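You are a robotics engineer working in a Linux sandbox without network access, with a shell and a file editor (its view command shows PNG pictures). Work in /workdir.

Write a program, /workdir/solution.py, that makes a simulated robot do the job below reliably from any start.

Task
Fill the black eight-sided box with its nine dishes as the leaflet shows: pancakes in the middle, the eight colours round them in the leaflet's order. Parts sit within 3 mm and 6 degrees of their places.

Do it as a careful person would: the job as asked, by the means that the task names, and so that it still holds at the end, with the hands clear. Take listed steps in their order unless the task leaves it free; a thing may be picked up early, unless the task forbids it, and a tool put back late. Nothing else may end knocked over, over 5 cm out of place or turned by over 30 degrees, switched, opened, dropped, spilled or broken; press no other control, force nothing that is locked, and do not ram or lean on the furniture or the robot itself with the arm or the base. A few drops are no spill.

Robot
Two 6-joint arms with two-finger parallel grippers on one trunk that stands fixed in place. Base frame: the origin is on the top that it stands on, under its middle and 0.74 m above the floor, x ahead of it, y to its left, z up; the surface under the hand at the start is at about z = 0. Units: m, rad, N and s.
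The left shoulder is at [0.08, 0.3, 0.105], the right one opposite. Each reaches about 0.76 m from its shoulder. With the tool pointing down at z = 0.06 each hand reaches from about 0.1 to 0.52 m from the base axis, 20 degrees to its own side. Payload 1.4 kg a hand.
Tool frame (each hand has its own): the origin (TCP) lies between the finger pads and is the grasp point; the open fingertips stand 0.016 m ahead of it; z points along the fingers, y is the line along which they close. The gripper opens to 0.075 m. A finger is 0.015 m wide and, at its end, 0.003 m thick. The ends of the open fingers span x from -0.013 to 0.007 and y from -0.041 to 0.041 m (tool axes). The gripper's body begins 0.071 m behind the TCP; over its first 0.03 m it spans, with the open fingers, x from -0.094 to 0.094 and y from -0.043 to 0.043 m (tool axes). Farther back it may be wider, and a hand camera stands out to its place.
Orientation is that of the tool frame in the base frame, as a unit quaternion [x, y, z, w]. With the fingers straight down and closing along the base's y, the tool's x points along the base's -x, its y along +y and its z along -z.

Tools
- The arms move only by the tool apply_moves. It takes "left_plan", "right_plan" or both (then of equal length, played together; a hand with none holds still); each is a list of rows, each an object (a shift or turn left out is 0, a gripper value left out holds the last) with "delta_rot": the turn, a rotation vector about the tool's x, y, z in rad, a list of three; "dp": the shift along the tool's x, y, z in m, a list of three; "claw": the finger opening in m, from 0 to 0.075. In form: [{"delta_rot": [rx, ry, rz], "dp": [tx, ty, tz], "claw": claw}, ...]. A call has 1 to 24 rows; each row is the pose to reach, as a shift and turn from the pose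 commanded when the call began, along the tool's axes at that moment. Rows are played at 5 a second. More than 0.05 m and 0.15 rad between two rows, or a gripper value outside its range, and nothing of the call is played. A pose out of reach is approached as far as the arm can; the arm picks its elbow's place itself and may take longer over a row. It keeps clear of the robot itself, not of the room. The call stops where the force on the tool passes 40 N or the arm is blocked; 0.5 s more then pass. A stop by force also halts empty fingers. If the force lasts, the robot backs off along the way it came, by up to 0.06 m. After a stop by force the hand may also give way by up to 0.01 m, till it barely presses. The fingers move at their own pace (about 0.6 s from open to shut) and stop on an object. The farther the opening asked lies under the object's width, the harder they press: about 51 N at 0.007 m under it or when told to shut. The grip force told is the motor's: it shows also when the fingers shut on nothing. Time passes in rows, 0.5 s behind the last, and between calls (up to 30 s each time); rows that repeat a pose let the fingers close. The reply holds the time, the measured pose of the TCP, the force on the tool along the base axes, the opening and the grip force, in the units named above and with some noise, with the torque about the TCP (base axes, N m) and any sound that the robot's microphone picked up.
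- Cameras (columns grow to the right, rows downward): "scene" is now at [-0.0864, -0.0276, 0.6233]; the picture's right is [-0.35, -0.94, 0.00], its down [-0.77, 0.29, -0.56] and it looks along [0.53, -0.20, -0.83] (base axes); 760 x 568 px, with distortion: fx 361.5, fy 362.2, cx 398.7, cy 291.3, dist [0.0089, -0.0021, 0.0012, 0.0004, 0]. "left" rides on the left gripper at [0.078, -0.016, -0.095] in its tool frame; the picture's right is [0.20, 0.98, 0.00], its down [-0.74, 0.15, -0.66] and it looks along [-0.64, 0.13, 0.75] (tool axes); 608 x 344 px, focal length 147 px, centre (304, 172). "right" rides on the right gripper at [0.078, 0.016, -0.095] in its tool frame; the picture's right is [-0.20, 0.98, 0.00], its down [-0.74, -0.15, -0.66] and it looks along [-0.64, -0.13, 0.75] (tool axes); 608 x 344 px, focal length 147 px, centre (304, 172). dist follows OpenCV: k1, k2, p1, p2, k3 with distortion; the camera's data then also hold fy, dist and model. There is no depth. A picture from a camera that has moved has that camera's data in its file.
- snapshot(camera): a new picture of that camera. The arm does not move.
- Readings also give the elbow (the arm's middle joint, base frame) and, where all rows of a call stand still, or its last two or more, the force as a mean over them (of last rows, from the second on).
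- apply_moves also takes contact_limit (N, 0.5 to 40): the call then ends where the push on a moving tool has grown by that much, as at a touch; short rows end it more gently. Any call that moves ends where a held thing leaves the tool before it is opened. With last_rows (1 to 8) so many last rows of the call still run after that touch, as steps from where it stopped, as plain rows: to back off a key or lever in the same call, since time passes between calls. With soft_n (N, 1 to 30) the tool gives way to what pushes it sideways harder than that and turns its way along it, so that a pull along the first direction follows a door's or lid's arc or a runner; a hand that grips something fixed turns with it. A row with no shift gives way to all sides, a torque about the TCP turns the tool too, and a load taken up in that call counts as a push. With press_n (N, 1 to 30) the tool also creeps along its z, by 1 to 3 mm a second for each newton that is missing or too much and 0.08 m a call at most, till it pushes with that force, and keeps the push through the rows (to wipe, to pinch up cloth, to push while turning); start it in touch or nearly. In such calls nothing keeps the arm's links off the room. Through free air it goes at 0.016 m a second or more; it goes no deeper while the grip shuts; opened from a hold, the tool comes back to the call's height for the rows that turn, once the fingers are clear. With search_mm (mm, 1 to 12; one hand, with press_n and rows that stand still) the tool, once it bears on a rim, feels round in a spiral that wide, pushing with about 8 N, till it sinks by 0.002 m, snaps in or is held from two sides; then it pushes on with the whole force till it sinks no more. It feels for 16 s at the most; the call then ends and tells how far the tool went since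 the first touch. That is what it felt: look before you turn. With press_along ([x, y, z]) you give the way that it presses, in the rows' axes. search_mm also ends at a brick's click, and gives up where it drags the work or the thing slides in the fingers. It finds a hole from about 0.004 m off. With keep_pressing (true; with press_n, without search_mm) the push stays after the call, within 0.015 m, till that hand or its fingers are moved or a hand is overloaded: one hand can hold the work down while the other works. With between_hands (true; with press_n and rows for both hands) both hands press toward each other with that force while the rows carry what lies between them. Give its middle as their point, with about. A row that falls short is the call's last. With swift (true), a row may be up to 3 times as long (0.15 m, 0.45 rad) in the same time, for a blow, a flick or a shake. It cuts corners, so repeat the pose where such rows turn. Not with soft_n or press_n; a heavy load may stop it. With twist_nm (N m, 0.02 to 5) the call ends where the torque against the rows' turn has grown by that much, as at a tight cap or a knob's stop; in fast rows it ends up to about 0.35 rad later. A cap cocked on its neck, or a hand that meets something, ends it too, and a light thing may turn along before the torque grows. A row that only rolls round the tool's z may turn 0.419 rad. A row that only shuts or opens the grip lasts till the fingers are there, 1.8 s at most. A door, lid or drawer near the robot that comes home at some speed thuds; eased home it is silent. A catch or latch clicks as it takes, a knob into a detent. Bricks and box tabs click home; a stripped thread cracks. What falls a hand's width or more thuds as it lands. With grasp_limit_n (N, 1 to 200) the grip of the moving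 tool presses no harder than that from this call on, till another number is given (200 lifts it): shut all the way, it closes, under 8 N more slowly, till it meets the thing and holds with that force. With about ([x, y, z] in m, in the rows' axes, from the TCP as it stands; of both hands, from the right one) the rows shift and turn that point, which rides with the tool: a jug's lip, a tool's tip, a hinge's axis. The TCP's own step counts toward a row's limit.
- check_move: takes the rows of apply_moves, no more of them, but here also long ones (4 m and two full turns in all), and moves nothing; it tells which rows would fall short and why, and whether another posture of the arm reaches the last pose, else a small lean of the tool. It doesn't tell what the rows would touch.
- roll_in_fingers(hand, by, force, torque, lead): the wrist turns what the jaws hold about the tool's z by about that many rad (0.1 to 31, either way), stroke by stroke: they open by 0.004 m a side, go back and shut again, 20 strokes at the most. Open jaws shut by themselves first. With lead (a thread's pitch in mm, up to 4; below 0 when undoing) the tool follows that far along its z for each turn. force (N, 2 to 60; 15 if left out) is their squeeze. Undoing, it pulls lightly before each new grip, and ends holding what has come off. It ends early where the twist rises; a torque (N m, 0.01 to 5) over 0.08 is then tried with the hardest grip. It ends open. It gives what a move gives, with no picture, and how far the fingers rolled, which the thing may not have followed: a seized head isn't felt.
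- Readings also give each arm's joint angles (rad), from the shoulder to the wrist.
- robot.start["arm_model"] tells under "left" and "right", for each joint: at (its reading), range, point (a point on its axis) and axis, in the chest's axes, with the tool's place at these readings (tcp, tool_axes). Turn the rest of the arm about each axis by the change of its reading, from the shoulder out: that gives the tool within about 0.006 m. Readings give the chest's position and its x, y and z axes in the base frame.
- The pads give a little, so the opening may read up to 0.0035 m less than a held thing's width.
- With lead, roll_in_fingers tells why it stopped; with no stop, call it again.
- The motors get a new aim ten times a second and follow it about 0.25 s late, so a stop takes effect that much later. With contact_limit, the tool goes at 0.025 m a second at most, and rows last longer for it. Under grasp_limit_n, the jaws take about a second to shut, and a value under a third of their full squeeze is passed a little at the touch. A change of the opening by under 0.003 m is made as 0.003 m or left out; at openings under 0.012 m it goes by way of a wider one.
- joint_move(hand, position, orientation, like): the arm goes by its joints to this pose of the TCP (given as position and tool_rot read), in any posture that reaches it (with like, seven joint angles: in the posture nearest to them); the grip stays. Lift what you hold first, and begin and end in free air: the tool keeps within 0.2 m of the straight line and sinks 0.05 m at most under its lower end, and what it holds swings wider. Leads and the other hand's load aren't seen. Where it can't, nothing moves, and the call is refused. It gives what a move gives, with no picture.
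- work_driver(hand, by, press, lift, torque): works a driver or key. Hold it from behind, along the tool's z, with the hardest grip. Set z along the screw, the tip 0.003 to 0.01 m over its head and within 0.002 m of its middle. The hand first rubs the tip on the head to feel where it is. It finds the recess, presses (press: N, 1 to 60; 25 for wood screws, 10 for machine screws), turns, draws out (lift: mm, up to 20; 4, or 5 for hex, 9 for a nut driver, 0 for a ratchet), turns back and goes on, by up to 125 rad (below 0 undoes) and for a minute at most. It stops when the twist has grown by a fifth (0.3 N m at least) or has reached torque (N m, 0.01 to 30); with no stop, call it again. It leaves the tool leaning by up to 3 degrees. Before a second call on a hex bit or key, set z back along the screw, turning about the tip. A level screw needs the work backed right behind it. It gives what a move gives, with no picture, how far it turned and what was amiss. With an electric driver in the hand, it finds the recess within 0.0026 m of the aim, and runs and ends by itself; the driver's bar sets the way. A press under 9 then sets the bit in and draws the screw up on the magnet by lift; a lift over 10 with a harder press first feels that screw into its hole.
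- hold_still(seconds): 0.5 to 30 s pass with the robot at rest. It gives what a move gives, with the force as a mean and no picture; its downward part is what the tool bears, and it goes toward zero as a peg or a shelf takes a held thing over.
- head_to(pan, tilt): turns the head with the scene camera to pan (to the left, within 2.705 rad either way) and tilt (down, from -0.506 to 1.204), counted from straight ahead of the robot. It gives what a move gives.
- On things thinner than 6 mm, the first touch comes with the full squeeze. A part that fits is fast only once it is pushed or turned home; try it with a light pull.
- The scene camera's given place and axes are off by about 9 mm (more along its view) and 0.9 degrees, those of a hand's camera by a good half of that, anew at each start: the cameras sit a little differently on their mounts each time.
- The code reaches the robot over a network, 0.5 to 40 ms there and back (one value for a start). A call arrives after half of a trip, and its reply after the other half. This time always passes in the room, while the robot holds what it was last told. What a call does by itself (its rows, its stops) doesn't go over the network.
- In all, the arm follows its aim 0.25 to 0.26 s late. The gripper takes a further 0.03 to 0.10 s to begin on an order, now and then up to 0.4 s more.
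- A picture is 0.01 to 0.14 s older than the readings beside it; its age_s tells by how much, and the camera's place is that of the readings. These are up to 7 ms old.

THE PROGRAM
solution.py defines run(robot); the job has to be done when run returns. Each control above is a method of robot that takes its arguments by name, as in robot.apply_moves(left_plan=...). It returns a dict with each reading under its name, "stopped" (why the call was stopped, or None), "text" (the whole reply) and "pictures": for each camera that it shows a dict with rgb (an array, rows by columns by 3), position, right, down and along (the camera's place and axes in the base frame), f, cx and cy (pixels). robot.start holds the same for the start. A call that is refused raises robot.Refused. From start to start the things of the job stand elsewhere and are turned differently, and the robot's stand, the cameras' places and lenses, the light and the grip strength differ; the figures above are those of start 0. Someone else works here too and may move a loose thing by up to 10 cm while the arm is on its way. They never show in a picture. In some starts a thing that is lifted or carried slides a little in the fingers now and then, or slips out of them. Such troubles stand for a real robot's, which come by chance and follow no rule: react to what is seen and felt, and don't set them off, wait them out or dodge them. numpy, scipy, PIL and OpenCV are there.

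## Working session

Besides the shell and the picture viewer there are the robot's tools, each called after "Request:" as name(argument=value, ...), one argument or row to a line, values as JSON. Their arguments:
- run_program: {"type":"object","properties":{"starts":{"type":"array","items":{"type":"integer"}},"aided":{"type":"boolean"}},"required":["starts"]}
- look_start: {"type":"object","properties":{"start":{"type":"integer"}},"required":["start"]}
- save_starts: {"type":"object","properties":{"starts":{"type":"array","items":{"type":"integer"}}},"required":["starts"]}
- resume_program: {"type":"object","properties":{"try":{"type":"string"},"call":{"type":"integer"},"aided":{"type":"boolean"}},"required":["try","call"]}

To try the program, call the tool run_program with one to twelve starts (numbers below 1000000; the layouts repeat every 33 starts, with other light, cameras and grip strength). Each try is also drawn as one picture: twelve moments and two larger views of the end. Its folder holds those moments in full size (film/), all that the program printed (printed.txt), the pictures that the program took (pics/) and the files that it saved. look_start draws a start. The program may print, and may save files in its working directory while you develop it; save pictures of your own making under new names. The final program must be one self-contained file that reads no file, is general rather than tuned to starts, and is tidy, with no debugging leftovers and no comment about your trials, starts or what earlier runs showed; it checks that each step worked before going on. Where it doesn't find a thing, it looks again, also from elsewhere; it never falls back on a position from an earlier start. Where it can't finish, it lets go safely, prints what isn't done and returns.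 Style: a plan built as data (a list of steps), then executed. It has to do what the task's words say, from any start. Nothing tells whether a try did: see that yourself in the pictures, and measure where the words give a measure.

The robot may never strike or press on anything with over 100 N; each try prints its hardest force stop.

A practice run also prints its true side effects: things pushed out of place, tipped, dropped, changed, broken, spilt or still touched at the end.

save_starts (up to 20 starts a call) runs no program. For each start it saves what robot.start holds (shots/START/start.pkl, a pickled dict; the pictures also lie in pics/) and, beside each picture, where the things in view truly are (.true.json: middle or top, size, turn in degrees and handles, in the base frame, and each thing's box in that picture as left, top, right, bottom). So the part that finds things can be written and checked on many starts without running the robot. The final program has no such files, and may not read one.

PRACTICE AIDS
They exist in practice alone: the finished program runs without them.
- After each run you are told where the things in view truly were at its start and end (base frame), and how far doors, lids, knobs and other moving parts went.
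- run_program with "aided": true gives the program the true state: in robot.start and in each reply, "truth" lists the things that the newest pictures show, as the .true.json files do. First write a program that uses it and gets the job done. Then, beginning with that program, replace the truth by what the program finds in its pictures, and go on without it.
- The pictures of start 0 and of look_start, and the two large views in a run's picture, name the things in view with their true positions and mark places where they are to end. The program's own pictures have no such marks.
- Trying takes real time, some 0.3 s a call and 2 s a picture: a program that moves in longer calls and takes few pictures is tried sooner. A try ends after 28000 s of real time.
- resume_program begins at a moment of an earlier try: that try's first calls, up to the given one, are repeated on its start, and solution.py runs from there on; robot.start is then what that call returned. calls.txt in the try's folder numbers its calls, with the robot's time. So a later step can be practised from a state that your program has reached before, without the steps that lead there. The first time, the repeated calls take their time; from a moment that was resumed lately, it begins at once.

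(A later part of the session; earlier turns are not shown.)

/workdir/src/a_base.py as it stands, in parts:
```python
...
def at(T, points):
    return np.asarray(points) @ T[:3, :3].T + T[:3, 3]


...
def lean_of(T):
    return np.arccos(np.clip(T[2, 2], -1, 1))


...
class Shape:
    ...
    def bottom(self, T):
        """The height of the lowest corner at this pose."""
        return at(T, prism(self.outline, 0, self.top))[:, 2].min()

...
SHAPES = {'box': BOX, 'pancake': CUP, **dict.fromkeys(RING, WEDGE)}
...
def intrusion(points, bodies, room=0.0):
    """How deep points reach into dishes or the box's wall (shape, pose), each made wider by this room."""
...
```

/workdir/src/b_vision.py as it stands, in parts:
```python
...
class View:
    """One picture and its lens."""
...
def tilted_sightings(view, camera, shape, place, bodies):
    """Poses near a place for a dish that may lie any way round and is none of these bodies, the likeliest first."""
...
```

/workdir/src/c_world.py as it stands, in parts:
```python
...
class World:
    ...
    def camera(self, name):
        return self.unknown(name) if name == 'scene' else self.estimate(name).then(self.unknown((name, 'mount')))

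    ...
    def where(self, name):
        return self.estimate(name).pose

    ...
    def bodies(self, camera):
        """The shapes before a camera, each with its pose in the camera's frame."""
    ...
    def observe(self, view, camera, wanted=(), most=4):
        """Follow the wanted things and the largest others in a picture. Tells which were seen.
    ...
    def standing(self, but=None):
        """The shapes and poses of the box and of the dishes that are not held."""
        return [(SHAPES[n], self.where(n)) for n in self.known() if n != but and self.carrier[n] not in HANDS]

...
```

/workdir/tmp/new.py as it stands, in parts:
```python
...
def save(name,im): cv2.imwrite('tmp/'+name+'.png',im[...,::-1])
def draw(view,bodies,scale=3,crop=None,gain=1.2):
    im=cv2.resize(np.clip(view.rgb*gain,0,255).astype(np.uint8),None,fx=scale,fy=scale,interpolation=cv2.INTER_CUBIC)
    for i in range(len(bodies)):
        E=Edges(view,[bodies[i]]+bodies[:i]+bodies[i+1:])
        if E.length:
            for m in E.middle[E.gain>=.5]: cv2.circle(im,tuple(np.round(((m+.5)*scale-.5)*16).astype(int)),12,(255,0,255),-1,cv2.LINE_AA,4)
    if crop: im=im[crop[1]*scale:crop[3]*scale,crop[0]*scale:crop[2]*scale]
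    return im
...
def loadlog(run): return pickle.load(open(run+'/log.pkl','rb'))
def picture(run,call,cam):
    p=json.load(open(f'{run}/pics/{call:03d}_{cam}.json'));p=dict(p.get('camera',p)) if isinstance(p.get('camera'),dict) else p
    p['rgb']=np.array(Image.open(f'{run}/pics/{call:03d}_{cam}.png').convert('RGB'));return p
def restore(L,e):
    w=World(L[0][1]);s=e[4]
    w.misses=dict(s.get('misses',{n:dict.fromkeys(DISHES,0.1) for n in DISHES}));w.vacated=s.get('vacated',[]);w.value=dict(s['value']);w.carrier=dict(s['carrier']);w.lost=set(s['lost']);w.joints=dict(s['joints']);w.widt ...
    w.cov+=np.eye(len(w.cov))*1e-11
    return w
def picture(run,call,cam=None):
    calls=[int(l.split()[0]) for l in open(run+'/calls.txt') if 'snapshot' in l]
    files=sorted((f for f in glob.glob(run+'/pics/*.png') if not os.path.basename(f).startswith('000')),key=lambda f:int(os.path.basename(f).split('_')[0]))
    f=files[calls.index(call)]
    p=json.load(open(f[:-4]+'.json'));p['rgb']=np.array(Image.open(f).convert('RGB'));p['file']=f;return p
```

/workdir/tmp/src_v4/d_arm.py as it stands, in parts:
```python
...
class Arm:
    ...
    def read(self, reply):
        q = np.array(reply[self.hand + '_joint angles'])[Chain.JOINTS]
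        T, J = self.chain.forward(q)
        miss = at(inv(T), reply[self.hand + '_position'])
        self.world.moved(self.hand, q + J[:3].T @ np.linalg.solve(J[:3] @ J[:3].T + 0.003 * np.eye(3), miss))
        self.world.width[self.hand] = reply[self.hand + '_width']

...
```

```bash
cd /workdir && cat src/d*.py src/z_debug.py src/zz_drop.txt tmp/t52.py tmp/new.py
```

```text
# ---------------------------------------------------------------- arms

DOWN = np.diag([-1.0, 1.0, -1.0, 1.0])


class Arm:
    """Brings a tool to true poses.

    The joints stick and trail their aims. So each aim leads by the lag that the joint has shown,
    and last errors are trimmed with as few joints as will do.
    """
    LAG = np.array([3.5, 9, 8, 4, 6, 5]) / 1000
    SCATTER = np.array([2, 3, 3, 2, 2.5, 2.5]) / 1000
    SUBSETS = [list(s) for n in range(1, 7) for s in itertools.combinations(range(6), n)]

    def __init__(self, robot, world, hand):
        self.robot, self.world, self.hand, self.chain = robot, world, hand, world.chain[hand]
        self.lag = {1: self.LAG.copy(), -1: -self.LAG}
        self.aim, self.claw = None, OPEN

    @property
    def joints(self):
        return self.world.joints[self.hand]

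    def tool(self):
        return self.world.where(self.hand)

    def read(self, reply):
        q = np.array(reply[self.hand + '_joint angles'])[Chain.JOINTS]
        T, J = self.chain.forward(q)
        miss = at(inv(T), reply[self.hand + '_position'])
        self.world.moved(self.hand, q + J[:3].T @ np.linalg.solve(J[:3] @ J[:3].T + 0.003 * np.eye(3), miss))
        self.world.width[self.hand] = reply[self.hand + '_width']

    def solve(self, T, margin=0.08):
        """The joint readings at which the tool truly has this pose, or None."""
        base, offsets, wrist, play = (self.world.value[self.hand, part] for part in ('base', 'offsets', 'wrist', 'play'))
        T = inv(base) @ T @ inv(wrist @ play)
        bearing, distance = self.chain.polar(T)
        roll, sign = wrap(bearing - yaw_of(T @ DOWN)), self.chain.axes[0, 2]
        if not 0.1 < distance < 0.53 or abs(roll) > 2.3:
            return None
        q = self.chain.inverse(T, np.array([sign * bearing, 0.5, 1.4, 1.2, np.pi / 2, sign * roll]))
        if q is None:
            return None
        q = q - offsets
        room = np.minimum(q - self.chain.limits[:, 0], self.chain.limits[:, 1] - q).min()
        return q if room > margin and q[2] + offsets[2] > 0.27 + margin else None

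    def play(self, aims):
        """Send joint aims as rows. After a stop the commanded pose is unknown and is set afresh."""
        for first in range(0, len(aims), 24):
            part = np.clip(aims[first:first + 24], self.chain.limits[:, 0] + 0.005, self.chain.limits[:, 1] - 0.005)
            back = inv(self.chain.forward(self.aim)[0])
            rows = [twist(back @ self.chain.forward(aim)[0]) for aim in part]
            rows = [{'dp': row[:3].tolist(), 'delta_rot': row[3:].tolist(), 'claw': self.claw} for row in rows]
            reply = self.robot.apply_moves(**{self.hand + '_plan': rows})
            self.read(reply)
            self.aim = part[-1]
            if reply['stopped'] or np.abs(self.aim - self.joints).max() > 0.08:
                self.aim = None
                raise Trouble(f"the {self.hand} arm stopped: {reply['stopped'] or 'it fell short'}")

    def ready(self):
        if self.aim is None:
            T = raised(self.chain.forward(self.joints)[0], 0.002)
            like = np.insert(self.joints, 2, 0.0).tolist()
            turned = Rotation.from_matrix(T[:3, :3]).as_quat().tolist()
            self.read(self.robot.joint_move(hand=self.hand, position=T[:3, 3].tolist(), orientation=turned, like=like))
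            self.aim = self.chain.inverse(T, self.joints)

    def lead(self, q, way):
        return q + np.where(way > 0, self.lag[1], self.lag[-1])

    def move(self, aims, way):
        """Play aims, and learn the lag of the joints that went the given way."""
        before = self.joints
        self.play(aims + aims[-1:] * 2)
        for sign, lag in self.lag.items():
            went = (sign * way > 0) & (sign * (self.joints - before) > 0.003)
            lag[went] += 0.15 * np.clip(self.aim - self.joints - lag, -0.006, 0.006)[went]

    def go(self, T, pace=0.03):
        """Go to a pose in a straight line that bends round the arm's base, at so many m a row."""
        self.ready()
        start, end = self.joints, self.solve(T, 0.02)
        if end is None:
            raise Trouble(f'the {self.hand} arm does not reach')
        A, B = self.chain.forward(start)[0], self.chain.forward(end)[0]
        nearest = min(self.chain.polar(A)[1], self.chain.polar(B)[1], 0.22)
        size = np.linalg.norm(B[:3, 3] - A[:3, 3]) / pace, np.abs(end - start).sum() / (4.5 * pace)
        shares = np.linspace(0, 1, int(1.25 * max(size)) + 2)[1:]
        aims, aim, last, way = [], self.aim, start, np.zeros(6)
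        for share in shares - 0.25 * np.sin(2 * np.pi * shares) / (2 * np.pi):
            q = start + share * (end - start)
            C = pose(self.chain.forward(q)[0][:3, :3], A[:3, 3] + share * (B[:3, 3] - A[:3, 3]))
            bearing, distance = self.chain.polar(C)
            C[:2, 3] += max(0, nearest - distance) * np.array([np.cos(bearing), np.sin(bearing)])
            straight = self.chain.inverse(C, q)
            q = q if straight is None else straight
            way = np.where(np.abs(q - last) > 0.002, q - last, way)
            last = np.where(np.abs(q - last) > 0.002, q, last)
            aim = np.where(way != 0, self.lead(q, way), aim)
            aims.append(aim)
        self.move(aims, way)

    def miss(self, T, point):
        """The tool's error against a pose, and its rates, as shifts of a dish about this point."""
        tool = self.world.estimate(self.hand)
        weights = np.array([1, 1, 0.6, 0.025, 0.025, 0.04])
        rates = adjoint(inv(point)) @ tool.rates[:, self.world.rows[self.hand, 'offsets']]
        return weights * twist(inv(tool.pose @ point) @ T @ point), weights[:, None] * rates

    def trim(self, T, point, tolerance, tries=6):
        """Nudge joints till the readings put the tool at this pose. Tells if it had to move."""
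        self.ready()
        for attempt in range(tries):
            error, J = self.miss(T, point)
            if np.linalg.norm(error) < tolerance:
                return attempt > 0
            scatter = (J * J).sum(0) * self.SCATTER ** 2
            best, step = np.inf, None
            for subset in self.SUBSETS:
                change = np.linalg.lstsq(J[:, subset], error, rcond=None)[0]
                change = np.sign(change) * np.maximum(np.abs(change), 0.003)
                cost = np.sum((error - J[:, subset] @ change) ** 2) + scatter[subset].sum()
                if cost < best:
                    best, step = cost, np.zeros(6)
                    step[subset] = change
            step *= min(1, 0.04 / np.abs(step).max())
            aim = self.lead(self.joints + step, step)
            stuck = (np.sign(step) * (aim - self.aim) < 0.002) & (np.abs(self.aim - self.joints) < 0.025)
            aim = np.where(stuck, self.aim + 0.002 * np.sign(step), aim)
            self.move([np.where(step != 0, aim, self.aim)], step)
        return True

    def grip(self, claw, rows=4):
        """Set the fingers' opening, and tell what it has become."""
        self.ready()
        self.claw = claw
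        self.play([self.aim] * rows)
        return self.world.width[self.hand]




# ---------------------------------------------------------------- development only
import pickle, time, traceback
np.set_printoptions(precision=2, suppress=True, linewidth=200)
LOG, TRUTH, COUNT = [], {}, dict(calls=0, pics=0, t=0.0)
TRUE_NAMES = {'eight-sided lacquer box': 'box', 'tray of five dishes': 'left tray', 'tray of four dishes': 'right tray'}


def note(*words):
    LOG.append(('note', '[%d %.0fs] ' % (COUNT['calls'], COUNT['t']) + ' '.join(map(str, words))))


class Spy:
    def __init__(self, robot):
        self.robot, self.start, self.Refused = robot, robot.start, robot.Refused

    def __getattr__(self, name):
        def call(**kw):
            COUNT['calls'] += 1
            reply = getattr(self.robot, name)(**kw)
            COUNT['t'] = reply.get('t', COUNT['t'])
            COUNT['pics'] += name == 'snapshot'
            TRUTH.clear()
            for t in reply.get('truth') or []:
                TRUTH[TRUE_NAMES.get(t['name'], t['name'].replace(' dish', ''))] = t
            if reply.get('stopped'):
                note('STOPPED', reply['stopped'], '|', reply.get('text', '')[:300])
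            LOG.append(('call', COUNT['calls'], name, kw, {k: v for k, v in reply.items() if k not in ('pictures', 'text')}))
            return reply
        return call


def wrap_method(cls, name, after=None, before=None):
    inner = getattr(cls, name)
    def outer(self, *a, **kw):
        memo = before(self, *a, **kw) if before else None
        out = inner(self, *a, **kw)
        if after:
            after(self, memo, out, *a, **kw)
        return out
    setattr(cls, name, outer)


def state(w):
    return dict(misses=dict(w.misses), vacated=list(w.vacated), value=dict(w.value), carrier=dict(w.carrier), lost=set(w.lost), joints=dict(w.joints), width=dict(w.width), cov=w.cov.astype(np.float32))


FITS = []
plain_fit = fit
def fit(*a, **kw):
    FITS[:] = [plain_fit(*a, **kw)] + FITS[:2]
    return FITS[0]


def before_measure(w, camera, name, found):
    noise = w.noise(name, found)
    guess, J = w.seen_from(camera, name)
    miss = twist(inv(guess) @ found.pose) + found.rest
    chi = miss @ np.linalg.solve(J @ w.cov @ J.T + noise, miss)
    if chi > 30 and name in SHAPES:
        note('  UPSET', name, w.carrier[name], 'q %.2f chi %.0f' % (found.quality, chi), miss * [1e3, 1e3, 1e3, 57, 57, 57])
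    LOG.append(('measure', COUNT['calls'], camera, name, found.quality, chi, miss, np.sqrt(np.diag(noise)), found.length))


def after_observe(w, memo, out, view, camera, wanted=(), most=4):
    LOG.append(('seen', COUNT['calls'], camera, {n: w.where(n) for n in w.known() + list(HANDS)}, dict(TRUTH), out, dict(w.carrier)))


wrap_method(World, 'measure', before=before_measure)
wrap_method(World, 'track', after=lambda w, m, out, view, camera, name, *a, **kw: out or note('  no fit', camera, name, ['%.2f' % f.quality for f in FITS[:3 if a and a[0] else 1]], '%.0f' % FITS[0].length))
wrap_method(World, 'observe', after_observe, lambda w, view, camera, wanted=(), most=4: LOG.append(('state', COUNT['calls'], camera, wanted, state(w))))
wrap_method(World, 'search', after=lambda w, m, out, view, camera: note('search', camera, 'still lost', sorted(w.lost)))
wrap_method(Arm, 'move', before=lambda a, aims, way: (a.joints, a.aim), after=lambda a, m, out, aims, way: LOG.append(('move', COUNT['calls'], a.hand, m[0], m[1], np.array(aims), way, a.joints)))
wrap_method(Job, 'steer', before=lambda *a, **kw: COUNT['calls'], after=lambda j, m, out, hand, goal, point, tol, *a, **kw: note('  steer %.1f/%.1f' % (out * 1e3, tol * 1e3), j.arms[hand].miss(goal(), point())[0] * 1e3, 'calls', COUNT['calls'] - m))
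wrap_method(Job, 'pick', before=lambda j, name, hand, grasp: note('PICK', name, hand, 'lean %.0f' % np.degrees(lean_of(grasp @ DOWN)), 'at', j.world.where(name)[:3, 3] * 1e3))
wrap_method(Job, 'lower', before=lambda j, name, hand, target, stages: note('LOWER', name, j.world.in_box(target(0)), target(0)[:2, 3] * 1e3, 'in hand', twist(inv(grasps(SHAPES[name])[0]) @ inv(j.world.value[name]))[:3] * 1e3, 'lean %.1f' % np.degrees(lean_of(j.world.value[name] @ DOWN))))
wrap_method(World, 'lose', before=lambda w, *names: names and note('  LOSE', names))
wrap_method(Arm, 'grip', after=lambda a, m, out, *x: note('  grip', a.claw, out))
wrap_method(Job, 'release', after=lambda j, m, out, name, hand: note('RELEASED', name, j.world.carrier[name], np.array(j.planner.error(name)) * [1e3, 1e3, 57.3], j.planner.seated(name)))
wrap_method(Job, 'calibrate', after=lambda j, m, out, hand, over: note('CAL', hand, 'offsets', j.world.value[hand, 'offsets'] * 1e3, 'base', twist(j.world.value[hand, 'base']) * 1e3, 'mount', twist(inv(j.world.mount[hand]) @ j.world.value[hand, 'mount']) * 1e3))
plain_init = Trouble.__init__
def noisy_init(self, *a):
    note('TROUBLE', *a)
    plain_init(self, *a)
Trouble.__init__ = noisy_init
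plain_run = run
wrap_method(World, 'search_fallen', after=lambda w, m, out, view, camera, name: note('FALLEN', camera, name, 'not found' if name in w.lost else (at(w.where(name), SHAPES[name].middle) * 1e3, round(np.degrees(lean_of(w.where(name))))), 'true', {k: v for k, v in TRUTH.get(name, {}).items() if k in ('centre', 'tilt')}))


def run(robot):
    t0, c0 = time.time(), time.process_time()
    LOG.append(('start', robot.start))
    try:
        plain_run(Spy(robot))
    except Exception:
        note(traceback.format_exc())
        print(traceback.format_exc()[-150:])
    print(COUNT, 'real %.0f cpu %.0f' % (time.time() - t0, time.process_time() - c0), 'troubles', sum('TROUBLE' in e[1] for e in LOG if e[0] == 'note'))
    open('notes.txt', 'w').write('\n'.join(e[1] for e in LOG if e[0] == 'note') + '\n')
    pickle.dump(LOG, open('log.pkl', 'wb'))


# practice only: lets dishes go on their way, to try the recovery
DROP = dict(carries=0, drops=0)
plain_lower = Job.lower
def lower(job, name, hand, target, stages):
    rng = DROP.setdefault('rng', np.random.default_rng(int(abs(job.robot.start['right_force'][1]) * 1e3 + abs(job.robot.start['right_position'][0]) * 1e5 + job.robot.start['pictures']['scene']['f'] * 100)))
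    DROP.setdefault('first', rng.integers(0, 8))
    arm, world = job.arms[hand], job.world
    if world.in_box(target(0)) and lean_of(world.where(name)) < 0.2:
        DROP['carries'] += 1
        if DROP['carries'] > DROP['first'] and DROP.get('last') != name and DROP['drops'] < 3:
            DROP['last'] = name
            DROP['drops'] += 1
            plain_play, share = arm.play, rng.uniform(0.25, 1.0)
            def play(aims):
                del arm.play
                k = int(share * (len(aims) - 2))
                part = np.array(aims[:k + 2][-24:])
                if k + 2 > 24:
                    plain_play(aims[:k + 2 - 24])
                back = inv(arm.chain.forward(arm.aim)[0])
                rows = [twist(back @ arm.chain.forward(aim)[0]) for aim in part]
                rows = [{'dp': row[:3].tolist(), 'delta_rot': row[3:].tolist(), 'claw': arm.claw if i < len(rows) - 3 else 0.068} for i, row in enumerate(rows)]
                arm.read(job.robot.apply_moves(**{hand + '_plan': rows + rows[-1:] * 3}))
                arm.aim = part[-1]
                arm.claw = 0.068
                note('DROPPED', name, 'share %.2f' % share, arm.tool()[:3, 3] * 1e3)
                raise Trouble('dropped on purpose')
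            job.rise(hand)
            arm.play = play
    return plain_lower(job, name, hand, target, stages)
Job.lower = lower
exec(open('/workdir/tmp/new.py').read())
run='runs/009_start5';L=loadlog(run);n='cucumber';shape=SHAPES[n]
class R: start=L[0][1]
for k,e in enumerate([e for e in L if e[0]=='state' and e[1]>309 and e[2]!='scene'][:8]):
    w=restore(L,e);v=View(picture(run,e[1]));cam=e[2];w.observe(v,cam,(),9);t0=time.time()
    w.search_fallen(v,cam,n);print(e[1],n in w.lost,at(w.where(n),shape.middle)*1e3,np.degrees(lean_of(w.where(n))),time.time()-t0)
    if n not in w.lost:
        j=Job(R);j.world=j.planner.world=w
        for a in j.arms.values(): a.world=w
        t0=time.time();t=j.planner.next_take([n]);print(t and (t[1],np.degrees(lean_of(t[2]@DOWN)),np.degrees(lean_of(w.where(n)@t[2]@DOWN))),time.time()-t0,'x axis',w.where(n)[:3,0],'y',w.where(n)[:3,1])
        for h,T in j.viewpoints(n): print(h,((T@w.mount[h])[:3,3]-w.where(n)[:3,3])*1e3)
import sys,os,pickle,json,time,glob; os.chdir('/workdir')
for f in sorted(glob.glob('src/[a-y]_*.py')): exec(compile(open(f).read(),f,'exec'))
np.set_printoptions(precision=2,suppress=True,linewidth=220)
def allthings(i):
    d={}
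    for j in ([i,i+33] if i<3 else [i]):
        for c in ['scene','left','right']:
            for t in json.load(open(f'shots/{j}/pics/000_{c}.true.json'))['things']: d[t['name'].replace(' dish','') if t['name'].endswith(' dish') else t['name']]=t
    return d
def save(name,im): cv2.imwrite('tmp/'+name+'.png',im[...,::-1])
def draw(view,bodies,scale=3,crop=None,gain=1.2):
    im=cv2.resize(np.clip(view.rgb*gain,0,255).astype(np.uint8),None,fx=scale,fy=scale,interpolation=cv2.INTER_CUBIC)
    for i in range(len(bodies)):
        E=Edges(view,[bodies[i]]+bodies[:i]+bodies[i+1:])
        if E.length:
            for m in E.middle[E.gain>=.5]: cv2.circle(im,tuple(np.round(((m+.5)*scale-.5)*16).astype(int)),12,(255,0,255),-1,cv2.LINE_AA,4)
    if crop: im=im[crop[1]*scale:crop[3]*scale,crop[0]*scale:crop[2]*scale]
    return im
from PIL import Image
def loadlog(run): return pickle.load(open(run+'/log.pkl','rb'))
def picture(run,call,cam):
    p=json.load(open(f'{run}/pics/{call:03d}_{cam}.json'));p=dict(p.get('camera',p)) if isinstance(p.get('camera'),dict) else p
    p['rgb']=np.array(Image.open(f'{run}/pics/{call:03d}_{cam}.png').convert('RGB'));return p
def restore(L,e):
    w=World(L[0][1]);s=e[4]
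    w.misses=dict(s.get('misses',{n:dict.fromkeys(DISHES,0.1) for n in DISHES}));w.vacated=s.get('vacated',[]);w.value=dict(s['value']);w.carrier=dict(s['carrier']);w.lost=set(s['lost']);w.joints=dict(s['joints']);w.width=dict(s['width']);w.cov=s['cov'].astype(float)
    w.cov+=np.eye(len(w.cov))*1e-11
    return w
def picture(run,call,cam=None):
    calls=[int(l.split()[0]) for l in open(run+'/calls.txt') if 'snapshot' in l]
    files=sorted((f for f in glob.glob(run+'/pics/*.png') if not os.path.basename(f).startswith('000')),key=lambda f:int(os.path.basename(f).split('_')[0]))
    f=files[calls.index(call)]
    p=json.load(open(f[:-4]+'.json'));p['rgb']=np.array(Image.open(f).convert('RGB'));p['file']=f;return p
```

```bash
cd /workdir && sed -n 1,260p src/e*.py
```

```text
# ---------------------------------------------------------------- the job

# The leaflet's steps. The dishes of one step may go in any order, and those of earlier steps stay due.
FIRST_FOUR = ('red pepper', 'red cabbage', 'beef', 'carrot')
NEXT_FOUR = ('black mushroom', 'radish', 'egg yolk', 'cucumber')
PLAN = [
    ('survey', DISHES),
    ('fill', FIRST_FOUR),
    ('fill', FIRST_FOUR + NEXT_FOUR),
    ('check', RING),
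    ('fill', DISHES),
    ('check', DISHES),
]
SETBACKS = 12

# Places to look from, and to wait at: bearing and distance from the arm's base, and the hand's roll.
OUTLOOKS = [('right', -35, 0.27, 0), ('right', -10, 0.3, 75), ('right', 20, 0.26, 0), ('right', 55, 0.28, 0),
            ('right', 35, 0.31, -75), ('right', -50, 0.3, -60), ('left', -35, 0.33, 0), ('left', -45, 0.25, 60)]
REST = {'left': (10, 0.3, 0), 'right': (-25, 0.28, 0)}


# How far the tool leans against a dish, in degrees: in the usual grasps, and in those for one that lies awry.
TILTS = ((0, 8, 15), (-15, 25), (-25, 40), (-40, 55), (-55, 70), (-70,))
MOST_LEAN = np.radians(32)


@lru_cache(maxsize=None)
def grasps(shape, tilts=TILTS[0]):
    """Tool poses in a dish's frame that close across two parallel walls.

    Upright fingers stand a little off the middle, so that their slanted backs clear the next dish in the box.
    """
    yaws = np.arange(0, 2 * np.pi, min(shape.period, np.pi)) + np.pi / 2
    tips = [flat(z=shape.top - GRIP_DEPTH, yaw=yaw) @ DOWN for yaw in yaws]
    return [tip @ flat(np.interp(tilt, [0, 15], [0.004, 0])) @ pose(turn([0, -np.radians(tilt), 0])) @ flat(*-FINGERTIP)
            for tilt in tilts for tip in tips]


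def carried(shape, T):
    """The pose above this one in which a dish passes over the others."""
    return raised(T, max(CARRY_HEIGHT - shape.bottom(T), 0.04))


def backed(tool, by):
    return tool @ flat(z=-by)


def righted(shape, spot, grasp):
    """A dish's pose on a spot, as upright as this grasp allows. From there it settles by itself."""
    up = -(spot @ grasp)[:3, 2]
    excess = max(np.arccos(min(up[2], 1)) - np.radians(25), 0)
    T = pose(turn(excess * np.cross(up, [0, 0, 1]) / (np.hypot(*up[:2]) + 1e-9)) @ spot[:3, :3], spot[:3, 3])
    return raised(T, spot[2, 3] - shape.bottom(T))


class Planner:
    """Chooses how to take each dish and where to put it."""

    def __init__(self, world, arms):
        self.world, self.arms = world, arms

    def first_cell(self):
        """Which cell is the carrot's: the far one, unless the dishes in the box say otherwise."""
        votes = [round(-yaw_of(self.world.where('box')) / BOX.period) % 8]
        for index, name in enumerate(RING):
            if name in self.world.known() and self.world.carrier[name] == 'box':
                T = self.world.value[name]
                cell = round(yaw_of(T) / BOX.period)
                if np.linalg.norm((inv(flat(yaw=cell * BOX.period)) @ T)[:2, 3] - [CELL_RADIUS, 0]) < 0.006:
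                    votes += [(cell + index) % 8] * 2
        return np.bincount(votes).argmax()

    def cell(self, name, out=0.0):
        """A dish's place in the table's frame, or a place so much farther out."""
        if name == 'pancake':
            return self.world.where('box') @ flat(z=BOX_FLOOR)
        return self.world.where('box') @ CELLS[self.first_cell() - RING.index(name)] @ flat(out)

    def error(self, name):
        """How far a dish is from its place: level shift, height, and turn."""
        off = inv(self.cell(name)) @ self.world.where(name)
        return np.hypot(*off[:2, 3]), abs(off[2, 3]), max(abs(wrap(yaw_of(off), SHAPES[name].period)), lean_of(off))

    def seated(self, name):
        if name not in self.world.known() or self.world.carrier[name] != 'box':
            return False
        return np.all(self.error(name) < np.array([0.0022, 0.002, np.radians(4)]))

    @staticmethod
    def opening(tool, obstacles):
        """The widest opening at which the hand stands clear of the obstacles and the trays' rims, or None."""
        for claw, room in ((OPEN, 0.004), (0.069, 0.003), (0.064, 0.001)):
            skin = at(tool, hand_skin(claw))
            if skin[:, 2].min() > TRAY_RIM and intrusion(skin, obstacles, room) == 0:
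                return claw
        return None

    def feasible(self, name, hand, T, grasp, obstacles, margin=0.08):
        """Whether a hand can take or leave a dish at this pose with this grasp."""
        tools = carried(SHAPES[name], T) @ grasp, T @ grasp
        return (lean_of(T @ grasp @ DOWN) < MOST_LEAN
                and all(self.arms[hand].solve(tool, margin) is not None for tool in tools)
                and self.opening(T @ grasp, obstacles) is not None)

    def strain(self, hand, tool):
        """Orders grasps by their lean, and then by the wrist's roll."""
        roll = wrap(self.arms[hand].chain.polar(tool)[0] - yaw_of(tool @ DOWN))
        return 30 * lean_of(tool @ DOWN) + abs(roll)

    def seating(self, name, grasp, margin=0.08):
        """The turn about the upright with which the right hand can seat a dish held so, or None."""
        cell, obstacles = self.cell(name), self.world.standing(name)
        if lean_of(grasp @ DOWN) > 0.38 or self.world.clash(SHAPES[name], cell, name) > 0.004:
            return None
        turns = [flat(yaw=yaw) for yaw in np.arange(0, 2 * np.pi - 0.01, SHAPES[name].period)]
        turns.sort(key=lambda T: self.strain('right', cell @ T @ grasp))
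        return next((T for T in turns if self.feasible(name, 'right', cell @ T, grasp, obstacles, margin)), None)

    def spots(self, name):
        """Free poses for a dish on the trays: roomy ones near it and well in reach come first."""
        shape, here, found = SHAPES[name], self.world.where(name), []
        outlines = [footprint(other.outline, T) for other, T in self.world.standing(name)]
        for floor in self.world.tray_floors():
            grid = np.mgrid[-0.12:0.12:0.006, -0.12:0.12:0.006].reshape(2, -1).T + floor.mean(0)
            grid = grid[outside(floor, grid) < -0.02]
            stretch = np.linalg.norm(grid - self.arms['right'].chain.points[0, :2], axis=1)
            effort = np.linalg.norm(grid - here[:2, 3], axis=1) + 3 * np.maximum(np.abs(stretch - 0.27) - 0.1, 0)
            for yaw in np.arange(0, shape.period, np.pi / 12):
                own = footprint(shape.outline, flat(yaw=yaw))
                inside = -outside(floor, grid[:, None] + own).max(1, initial=-1)
                room = np.min([inside + 0.011] + [gap(own, outline, grid) for outline in outlines], axis=0)
                cost = effort - 20 * np.minimum(room, 0.02)
                free = (inside > 0.002) & (room > 0.005) & (stretch < 0.46)
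                found += [(cost[i], *grid[i], yaw) for i in np.nonzero(free)[0]]
        found.sort()
        return (flat(x, y, TRAY_FLOOR, yaw) for _, x, y, yaw in found[:300] + found[300::11])

    def stopovers(self, name):
        """The spots from which the right hand can take a dish on to its cell."""
        obstacles = self.world.standing(name)
        onward = [grasp for grasp in grasps(SHAPES[name]) if self.seating(name, grasp) is not None]
        for spot in self.spots(name) if onward else ():
            easy = (grasp for grasp in onward if self.strain('right', spot @ grasp) < 1.8)
            if any(self.feasible(name, 'right', spot, grasp, obstacles) for grasp in easy):
                yield spot

    def takes(self, name, hand, tilts=TILTS[0]):
        """The grasps with which a hand can take a dish where it is, the easiest first."""
        obstacles, here = self.world.standing(name), self.world.where(name)
        found = [grasp for grasp in grasps(SHAPES[name], tilts) if self.feasible(name, hand, here, grasp, obstacles)]
        return sorted(found, key=lambda grasp: self.strain(hand, here @ grasp))

    def direct(self, name):
        """The hands and grasps that take a dish straight to its cell."""
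        return ((name, 'right', grasp) for grasp in self.takes(name, 'right') if self.seating(name, grasp) is not None)

    def relay(self, name, tilts=TILTS[0]):
        """The hands and grasps that take a dish to a stopover."""
        obstacles = self.world.standing(name)
        for hand in reversed(HANDS):
            takes = self.takes(name, hand, tilts)
            for spot, grasp in ((spot, grasp) for spot in (self.stopovers(name) if takes else ()) for grasp in takes):
                if self.feasible(name, hand, righted(SHAPES[name], spot, grasp), grasp, obstacles):
                    yield name, hand, grasp

    def next_take(self, waiting):
        """The dish to take next, with a hand and a grasp, or None.

        One that has gone astray comes first. Where none can be taken, a close neighbour is moved aside.
        """
        world = self.world
        waiting = [name for name in waiting if not world.on_tray(name)] or waiting
        neighbours = [other for other in world.known(DISHES) if world.on_tray(other) and any(
            name != other and gap(world.outline(name), world.outline(other)) < 0.016 for name in waiting)]
        ways = itertools.chain(map(self.direct, waiting), map(self.relay, waiting + neighbours),
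                               (self.relay(name, tilts) for tilts in TILTS[1:] for name in waiting))
        return next(itertools.chain.from_iterable(ways), None)

    def spot_for(self, name, hand, grasp):
        """Where to put down a dish that is held so: at a stopover if there is one."""
        obstacles = self.world.standing(name)
        poses = (righted(SHAPES[name], spot, grasp) for spot in itertools.chain(self.stopovers(name), self.spots(name)))
        return next((T for T in poses if self.feasible(name, hand, T, grasp, obstacles, 0.05)), None)


class Job:
    def __init__(self, robot):
        self.robot, self.world = robot, World(robot.start)
        self.arms = {hand: Arm(robot, self.world, hand) for hand in HANDS}
        self.planner = Planner(self.world, self.arms)
        self.calibrated, self.view, self.origin = set(), None, None
        self.random = np.random.default_rng(0)

    # ---- moving about

    def outlook(self, hand, bearing, distance, roll, height=0.125):
        """A pose high over the table, leaning as little as the arm allows."""
        arm = self.arms[hand]
        frame = flat(*arm.chain.points[0, :2], 0, np.radians(bearing)) @ flat(distance, 0, height)
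        poses = (frame @ pose(turn([0, -lean, 0])) @ flat(yaw=np.radians(roll)) @ DOWN for lean in (0, 0.15, 0.3, 0.45))
        return next((T for T in poses if arm.solve(T) is not None), None)

    def viewpoints(self, name, count=7):
        """Hands and poses that give a good view of a thing's last place: from above, and then from all sides."""
        place, options = flat(*self.world.where(name)[:2, 3], 0.04), []
        for hand, aside, distance, roll in itertools.product(
                HANDS, range(-36, 37, 12), (0.21, 0.26, 0.31, 0.36), range(-105, 106, 35)):
            T = self.outlook(hand, np.degrees(self.arms[hand].chain.polar(place)[0]) + aside, distance, roll)
            if T is not None:
                camera = inv(place) @ T @ self.world.mount[hand]
                x, y, z = inv(camera)[:3, 3]
                if abs(x) < z and -0.75 * z < y < -0.25 * z and np.hypot(*camera[:2, 3]) < 0.15:
                    options.append((hand, T, camera[:2, 3] + self.random.normal(0, 0.005, 2)))
        cameras = np.array([camera for _, _, camera in options]).reshape(-1, 2)
        merit = 1 - np.linalg.norm(cameras, axis=1)
        for _ in range(min(count, len(options))):
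            hand, T, camera = options[merit.argmax()]
            merit = np.minimum(merit, np.linalg.norm(cameras - camera, axis=1))
            yield hand, T

    def overlook(self, hand, name, aside=0.0, out=0.0, roll=0.0):
        """Bring a hand high over a thing."""
        bearing, distance = self.arms[hand].chain.polar(self.world.where(name))
        self.travel(hand, self.outlook(hand, np.degrees(bearing) + aside, np.clip(distance + out, 0.22, 0.36), roll))

    def held(self, hand):
        return next((name for name in self.world.known(DISHES) if self.world.carrier[name] == hand), None)

    def rise(self, hand, height=CARRY_HEIGHT):
        """Lift what the hand holds straight up over the dishes, or draw the empty fingers back as high."""
        arm, name = self.arms[hand], self.held(hand)
        low = SHAPES[name].bottom(self.world.where(name)) if name else at(arm.tool(), FINGERTIP)[2] - 0.02
        if low < height - 0.008:
            way = raised if name else backed
            poses = (way(arm.tool(), share * (height - low)) for share in (1, 0.85, 0.7, 0.5))
            arm.go(next((T for T in poses if arm.solve(T, 0.02) is not None), arm.tool()), 0.012)

    def travel(self, hand, T):
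        """Go over the dishes to a pose, with the other hand out of the way."""
        other = HANDS[hand == 'left']
        if np.linalg.norm(self.arms[other].tool()[:2, 3] - T[:2, 3]) < 0.3:
            self.rest(other)
        self.rise(hand)
        self.arms[hand].go(T)

    def rest(self, hand):
        self.rise(hand)
        self.arms[hand].go(self.outlook(hand, *REST[hand]))

    # ---- looking

    def look(self, camera, *wanted, most=4):
        self.view = View(self.robot.snapshot(camera=camera)['pictures'][camera])
        return self.world.observe(self.view, camera, wanted, most)

    def watch(self, hand, *wanted):
        """Take a picture that has to show the wanted things."""
        self.insist(wanted, self.look(hand, *wanted))

    def insist(self, wanted, seen):
```

```bash
cd /workdir && sed -n 261,520p src/e*.py
```

```text
        unseen = set(wanted) - seen
        if unseen:
            self.world.lose(*(name for name in unseen if self.world.carrier[name] not in HANDS))
            raise Trouble('lost sight of: ' + ', '.join(sorted(unseen)))

    def scan(self, camera, *wanted):
        """Look at all that a picture shows, and search it for what is lost. Tells what was seen."""
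        seen = self.look(camera, *wanted, most=len(SHAPES))
        if camera in HANDS:
            self.world.review(self.view, camera, seen)
        lost = set(self.world.lost)
        self.world.search(self.view, camera)
        return (seen - lost) | (lost - self.world.lost)

    def calibrate(self, hand, over):
        """Learn the errors of an arm and its camera from views of the fingers and of known things."""
        for aside, out, roll, claw in ((0, 0.03, 0, OPEN), (10, -0.03, 70, 0.055), (-10, 0.03, -70, 0.03), (0, 0, 0, OPEN)):
            self.arms[hand].claw = claw
            self.overlook(hand, over, aside, out, roll)
            view = View(self.robot.snapshot(camera=hand)['pictures'][hand])
            fingers = self.world.track(view, hand, hand)
            if self.world.observe(view, hand, ('box', over), most=6) and fingers:
                self.calibrated.add(hand)
        if hand not in self.calibrated:
            raise Trouble(f'the {hand} camera shows nothing known')

    def peer(self, hand, T):
        """Search from a pose. A hand that has not been calibrated only gets out of the head camera's way."""
        known = self.world.known()
        if hand not in self.calibrated and known:
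            self.calibrate(hand, min(known, key=lambda name: self.arms[hand].chain.polar(self.world.where(name))[1]))
        self.travel(hand, T)
        if hand in self.calibrated:
            self.scan(hand)

    def find(self, *names):
        """Search for lost things from where the hands are, round where they were, and then from place to place."""
        def missing():
            return self.world.lost.intersection(names)

        for hand in reversed(HANDS):
            if missing() and hand in self.calibrated:
                self.rise(hand)
                self.scan(hand)
        for name in DISHES:
            for hand, T in self.viewpoints(name) if name in missing() and name in self.world.value else ():
                self.peer(hand, T)
                if name in missing():
                    self.world.search_fallen(self.view, hand, name)
                if name not in missing():
                    break
        for hand, *place in OUTLOOKS:
            if missing():
                self.scan('scene')
            if missing():
                self.peer(hand, self.outlook(hand, *place + self.random.uniform(-1, 1, 3) * [8, 0.02, 20]))
        return not missing()

    def require(self, *names):
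        if not self.find(*names):
            raise Trouble('cannot find: ' + ', '.join(sorted(self.world.lost & set(names))))

    # ---- handling a dish

    def steer(self, hand, goal, point, tolerance, wanted, pace=0.006, rounds=4):
        """Bring the tool to a pose that is reckoned anew from each picture. Tells the last error."""
        arm = self.arms[hand]
        arm.go(goal(), pace)
        error = np.linalg.norm(arm.miss(goal(), point())[0])
        for _ in range(rounds):
            if error < 0.005:
                arm.trim(goal(), point(), 0.8 * tolerance)
            self.watch(hand, *wanted)
            error = np.linalg.norm(arm.miss(goal(), point())[0])
            if not tolerance < error < 0.005:
                break
        return error

    def pick(self, name, hand, grasp):
        arm, world, planner = self.arms[hand], self.world, self.planner
        arm.claw = planner.opening(world.where(name) @ grasp, world.standing(name))
        self.travel(hand, carried(SHAPES[name], world.where(name)) @ grasp)
        planned = world.where(name)
        self.insist([name], self.scan(hand, name))
        if not world.faces_right(self.view, hand, name):
            world.lose(name)
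            raise Trouble(f'the {name} faces another way')
        if np.any(np.abs(twist(inv(planned) @ world.where(name))) > spread(8, 8)):
            raise Trouble(f'the {name} has moved')
        claw = planner.opening(world.where(name) @ grasp, world.standing(name))
        if claw is None:
            raise Trouble(f'no room for the fingers at the {name}')
        arm.claw, room = claw, (claw - WEDGE_LENGTH) / 2
        for height, tolerance in ((GRIP_DEPTH + 0.007, 0.35 * room), (0.0, 0.0014)):
            error = self.steer(hand, lambda: backed(world.where(name) @ grasp, height), lambda: inv(grasp),
                               tolerance, [name], 0.012)
            if error > max(0.7 * room, 0.003):
                raise Trouble(f'the fingers did not get round the {name}')
        width = arm.grip(SHUT, 5)
        if abs(width - HOLDING) > 0.004:
            arm.grip(claw)
            raise Trouble(f'the grip on the {name} reads {width * 1000:.0f} mm')
        if world.on_tray(name):
            world.vacated.append(world.outline(name))
        self.origin = world.where(name)
        T = inv(arm.tool()) @ self.origin
        world.put(name, hand, pose(inv(grasp)[:3, :3], [T[0, 3], 0, T[2, 3]]), spread(0.8, 0.9))
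        self.rise(hand)
        self.watch(hand, name)

    def lower(self, name, hand, target, stages):
        """Carry the held dish over a target and let it down by stages: height, way outwards, tolerance."""
        world = self.world
        wanted = [name, 'box'] if world.in_box(target(0)) else [name]
        self.travel(hand, carried(SHAPES[name], target(stages[0][1])) @ inv(world.value[name]))
        self.insist(wanted, self.scan(hand, *wanted))
        if world.clash(SHAPES[name], target(0)) > 0.004:
            raise Trouble(f'the place for the {name} is taken')
        for height, out, tolerance in stages:
            world.loosen(name, spread(0.2, 0.4))
            error = self.steer(hand, lambda: raised(target(out), height) @ inv(world.value[name]),
                               lambda: world.value[name], tolerance, wanted, rounds=4 if height > 0.005 else 2)
            if error > max(2 * tolerance, 0.0025):
                raise Trouble(f'the {name} does not go down')

    def release(self, name, hand):
        arm, world = self.arms[hand], self.world
        T = world.where(name)
        arm.grip(0.065)
        world.stand(name, T, spread(1, 0.25, 1.5, 0.4))
        self.rise(hand)
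        if world.carrier[name] == 'box':
            world.loosen('box', spread(0.5, 0, 0.4, 0))
        self.watch(hand, name)

    def set_aside(self, name, hand):
        spot = self.planner.spot_for(name, hand, inv(self.world.value[name]))
        if spot is None:
            return self.put_back(name, hand)
        self.lower(name, hand, lambda out: spot, [(0.012, 0, 0.002), (0.001, 0, 0.0015)])
        return self.release(name, hand)

    def put_back(self, name, hand):
        """Let the held dish down where it was taken, till it stands or the arm stops."""
        grasp = inv(self.world.value[name])
        self.travel(hand, carried(SHAPES[name], self.origin) @ grasp)
        with suppress(Trouble):
            self.arms[hand].go(raised(self.origin, 0.002) @ grasp, 0.005)
        self.release(name, hand)

    def deliver(self, name, hand, due):
        """Seat the held dish if it is due, or put it down where it can be taken in a way that allows that."""
        turned = self.planner.seating(name, inv(self.world.value[name]), 0.04) if due and hand == 'right' else None
        if turned is None:
            return self.set_aside(name, hand)
        stages = [(WEDGE_TOP + 0.002, 0.003, 0.0012), (BOX_TOP - BOX_FLOOR + 0.001, -0.0004, 0.001), (0.0013, 0, 0.0012)]
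        self.lower(name, hand, lambda out: self.planner.cell(name, out) @ turned, stages)
        return self.release(name, hand)

    def advance(self, names):
        """Take the next step towards the box with one of these dishes."""
        self.require('box')
        for hand in HANDS:
            if self.held(hand):
                return self.deliver(self.held(hand), hand, self.held(hand) in names)
        self.require(*names)
        waiting = [name for name in names if not self.planner.seated(name)]
        take = self.planner.next_take(waiting)
        if take:
            name, hand, grasp = take
            return self.pick(name, hand, grasp) if hand in self.calibrated else self.calibrate(hand, name)
        for name in waiting:
            self.overlook('right', name)
            self.world.lose(name)
            self.scan('right')
        if waiting:
            raise Trouble('no way to the box for: ' + ', '.join(waiting))

    def recover(self):
        """Note what the fingers have lost, put back what they hold out of sight, and lift both hands clear."""
        for hand, arm in self.arms.items():
            name = self.held(hand)
            if name and arm.grip(SHUT) < HOLDING - 0.008:
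                self.world.lose(name)
                self.rise(hand, CARRY_HEIGHT + 0.025)
                arm.grip(OPEN)
            self.rise(hand)
            if self.held(hand) and name not in self.look(hand, name):
                self.put_back(name, hand)

    # ---- the plan's steps

    def survey(self, names):
        self.require('box')
        self.calibrate('right', 'box')
        self.find(*names)

    def fill(self, names):
        for _ in range(50):
            if all(self.planner.seated(name) for name in names):
                return
            self.advance(names)
        raise Trouble('the dishes do not stay in their places')

    def check(self, names):
        """Look at the whole box afresh, from more sides if need be, and put right what is not in its place."""
        self.require('box')
        for name in self.world.known(names):
            self.world.loosen(name, spread(0.4, 0.2, 0.6, 0.2))
        unseen = set(names)
        for roll in (0, 70, -70):
            if unseen:
                self.overlook('right', 'box', roll=roll)
                unseen -= self.scan('right', 'box', *self.world.known(names))
        self.world.lose(*unseen)
        self.fill(names)

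    def perform(self, step, names):
        """Carry out a step of the plan, and take it up again after each setback."""
        for setbacks in itertools.count():
            try:
                if setbacks:
                    self.recover()
                return getattr(self, step)(names)
            except (Trouble, self.robot.Refused):
                if setbacks == SETBACKS:
                    raise

    def withdraw(self):
        """Put down what is still held, and take the hands clear."""
        for hand in sorted(self.calibrated):
            with suppress(Trouble, self.robot.Refused):
                if self.held(hand):
                    self.put_back(self.held(hand), hand)
            with suppress(Trouble, self.robot.Refused):
                self.rest(hand)


def run(robot):
    job = Job(robot)
    try:
        for step, names in PLAN:
            job.perform(step, names)
    except (Trouble, robot.Refused) as trouble:
        undone = [name for name in DISHES if not job.planner.seated(name)]
        print(f"Gave up: {trouble}. Not seen in place: {', '.join(undone) or 'none'}.")
    job.withdraw()
```

```bash
cd /workdir && export OMP_NUM_THREADS=1 && cat > tmp/t53.py <<'EOF'
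exec(open('/workdir/tmp/new.py').read())
run='runs/009_start5';L=loadlog(run);n='cucumber';shape=SHAPES[n]
e=[e for e in L if e[0]=='state' and e[1]==334][0]
w=restore(L,e);v=View(picture(run,e[1]));cam=e[2];w.observe(v,cam,(),9)
C=w.camera(cam).pose;standing=w.standing();others=list(w.bodies(cam).values());place=np.r_[w.where(n)[:2,3],0.045]
print('place',place*1e3)
Ts=tilted_sightings(v,C,shape,place,others)
for i,T in enumerate(Ts[:60]):
    print(i,at(T,shape.middle)*1e3,'lean %.0f'%np.degrees(lean_of(T)),'bottom %.0f intr %.0f'%(shape.bottom(T)*1e3,intrusion(at(T,shape.skin),standing)*1e3))
save('a',draw(v,others,2))
EOF
python3 tmp/t53.py
```

```text
place [ 230.83 -101.67   45.  ]
0 [204.34 -95.72   9.65] lean 66 bottom -21 intr 8
1 [ 183.41 -137.16  -42.23] lean 66 bottom -72 intr 1
2 [210.83 -77.79  26.62] lean 66 bottom -4 intr 0
3 [ 190.79 -122.48  -37.85] lean 44 bottom -69 intr 4
4 [ 202.41 -108.44  -10.39] lean 66 bottom -42 intr 21
5 [ 197.31 -126.96  -28.52] lean 66 bottom -60 intr 15
6 [ 192.83 -114.4   -17.48] lean 88 bottom -43 intr 15
7 [ 181.03 -137.75  -26.73] lean 44 bottom -58 intr 8
8 [ 190.95 -148.76  -51.37] lean 66 bottom -82 intr 0
9 [ 190.55 -115.69  -19.38] lean 66 bottom -49 intr 16
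10 [ 197.26 -102.67  -16.31] lean 44 bottom -47 intr 13
11 [198.61 -97.    -0.75] lean 88 bottom -26 intr 7
12 [ 178.36 -158.74  -33.68] lean 44 bottom -67 intr 4
13 [184.75 -97.98  -5.89] lean 44 bottom -48 intr 11
14 [214.44 -90.07   4.22] lean 66 bottom -30 intr 10
15 [ 181.32 -101.68    5.27] lean 66 bottom -35 intr 4
16 [196.16 -92.05   5.11] lean 44 bottom -26 intr 14
17 [ 189.98 -112.6    -9.37] lean 44 bottom -40 intr 13
18 [202.28 -75.26  19.23] lean 44 bottom -12 intr 4
19 [ 197.92 -116.66    0.57] lean 66 bottom -31 intr 17
20 [ 177.41 -158.1   -53.32] lean 88 bottom -79 intr 0
21 [218.83 -98.2    0.57] lean 66 bottom -32 intr 13
22 [ 177.41 -144.48  -25.79] lean 66 bottom -53 intr 11
23 [ 186.55 -134.19  -35.95] lean 88 bottom -61 intr 5
24 [ 181.17 -119.21  -29.44] lean 66 bottom -67 intr 9
25 [188.87 -78.69  18.99] lean 66 bottom -22 intr 0
26 [225.14 -84.15   6.5 ] lean 44 bottom -23 intr 10
27 [ 251.41 -159.15  -23.34] lean 88 bottom -62 intr 7
28 [213.31 -86.72   0.36] lean 44 bottom -33 intr 10
29 [ 190.68 -135.48  -19.38] lean 66 bottom -50 intr 13
30 [200.37 -49.6   35.09] lean 44 bottom -8 intr 0
31 [ 202.26 -140.35  -55.02] lean 66 bottom -82 intr 0
32 [210.97 -87.19   0.52] lean 66 bottom -31 intr 8
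33 [185.96 -96.7   -9.34] lean 66 bottom -53 intr 7
34 [189.9  -76.53  12.86] lean 44 bottom -27 intr 1
35 [ 175.37 -125.26  -11.17] lean 66 bottom -45 intr 10
36 [212.   -95.82   8.57] lean 88 bottom -14 intr 4
37 [ 185.25 -114.4   -25.34] lean 44 bottom -58 intr 12
38 [217.27 -61.81  29.75] lean 66 bottom -5 intr 0
39 [ 150.13 -200.03  -32.29] lean 44 bottom -71 intr 3
40 [194.53 -98.96 -24.63] lean 22 bottom -52 intr 5
41 [222.61 -82.29  16.96] lean 66 bottom -15 intr 4
42 [196.54 -59.84  27.34] lean 44 bottom -13 intr 0
43 [196.83 -96.57  -3.08] lean 66 bottom -30 intr 10
44 [215.12 -98.51  -7.98] lean 44 bottom -41 intr 18
45 [195.16 -62.22  33.46] lean 66 bottom -10 intr 0
46 [ 188.96 -100.5    -0.52] lean 22 bottom -28 intr 13
47 [ 178.34 -122.74  -15.62] lean 44 bottom -49 intr 13
48 [ 177.92 -109.83    8.02] lean 88 bottom -22 intr 10
49 [218.05 -80.31   1.73] lean 22 bottom -26 intr 12
50 [202.55 -79.08  24.56] lean 88 bottom -5 intr 4
51 [ 186.55 -121.38   -6.59] lean 66 bottom -34 intr 11
52 [206.1  -35.67  48.18] lean 44 bottom 5 intr 0
53 [186.68 -97.65 -12.64] lean 22 bottom -43 intr 11
54 [198.61 -83.1   18.79] lean 66 bottom -11 intr 3
55 [218.77 -68.41  14.83] lean 44 bottom -18 intr 4
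56 [ 181.96 -121.2   -19.39] lean 22 bottom -47 intr 7
57 [ 211.37 -107.89  -15.73] lean 66 bottom -50 intr 19
58 [ 254.55 -135.37   -1.97] lean 88 bottom -40 intr 18
59 [213.2  -77.21  15.19] lean 66 bottom -19 intr 2
```

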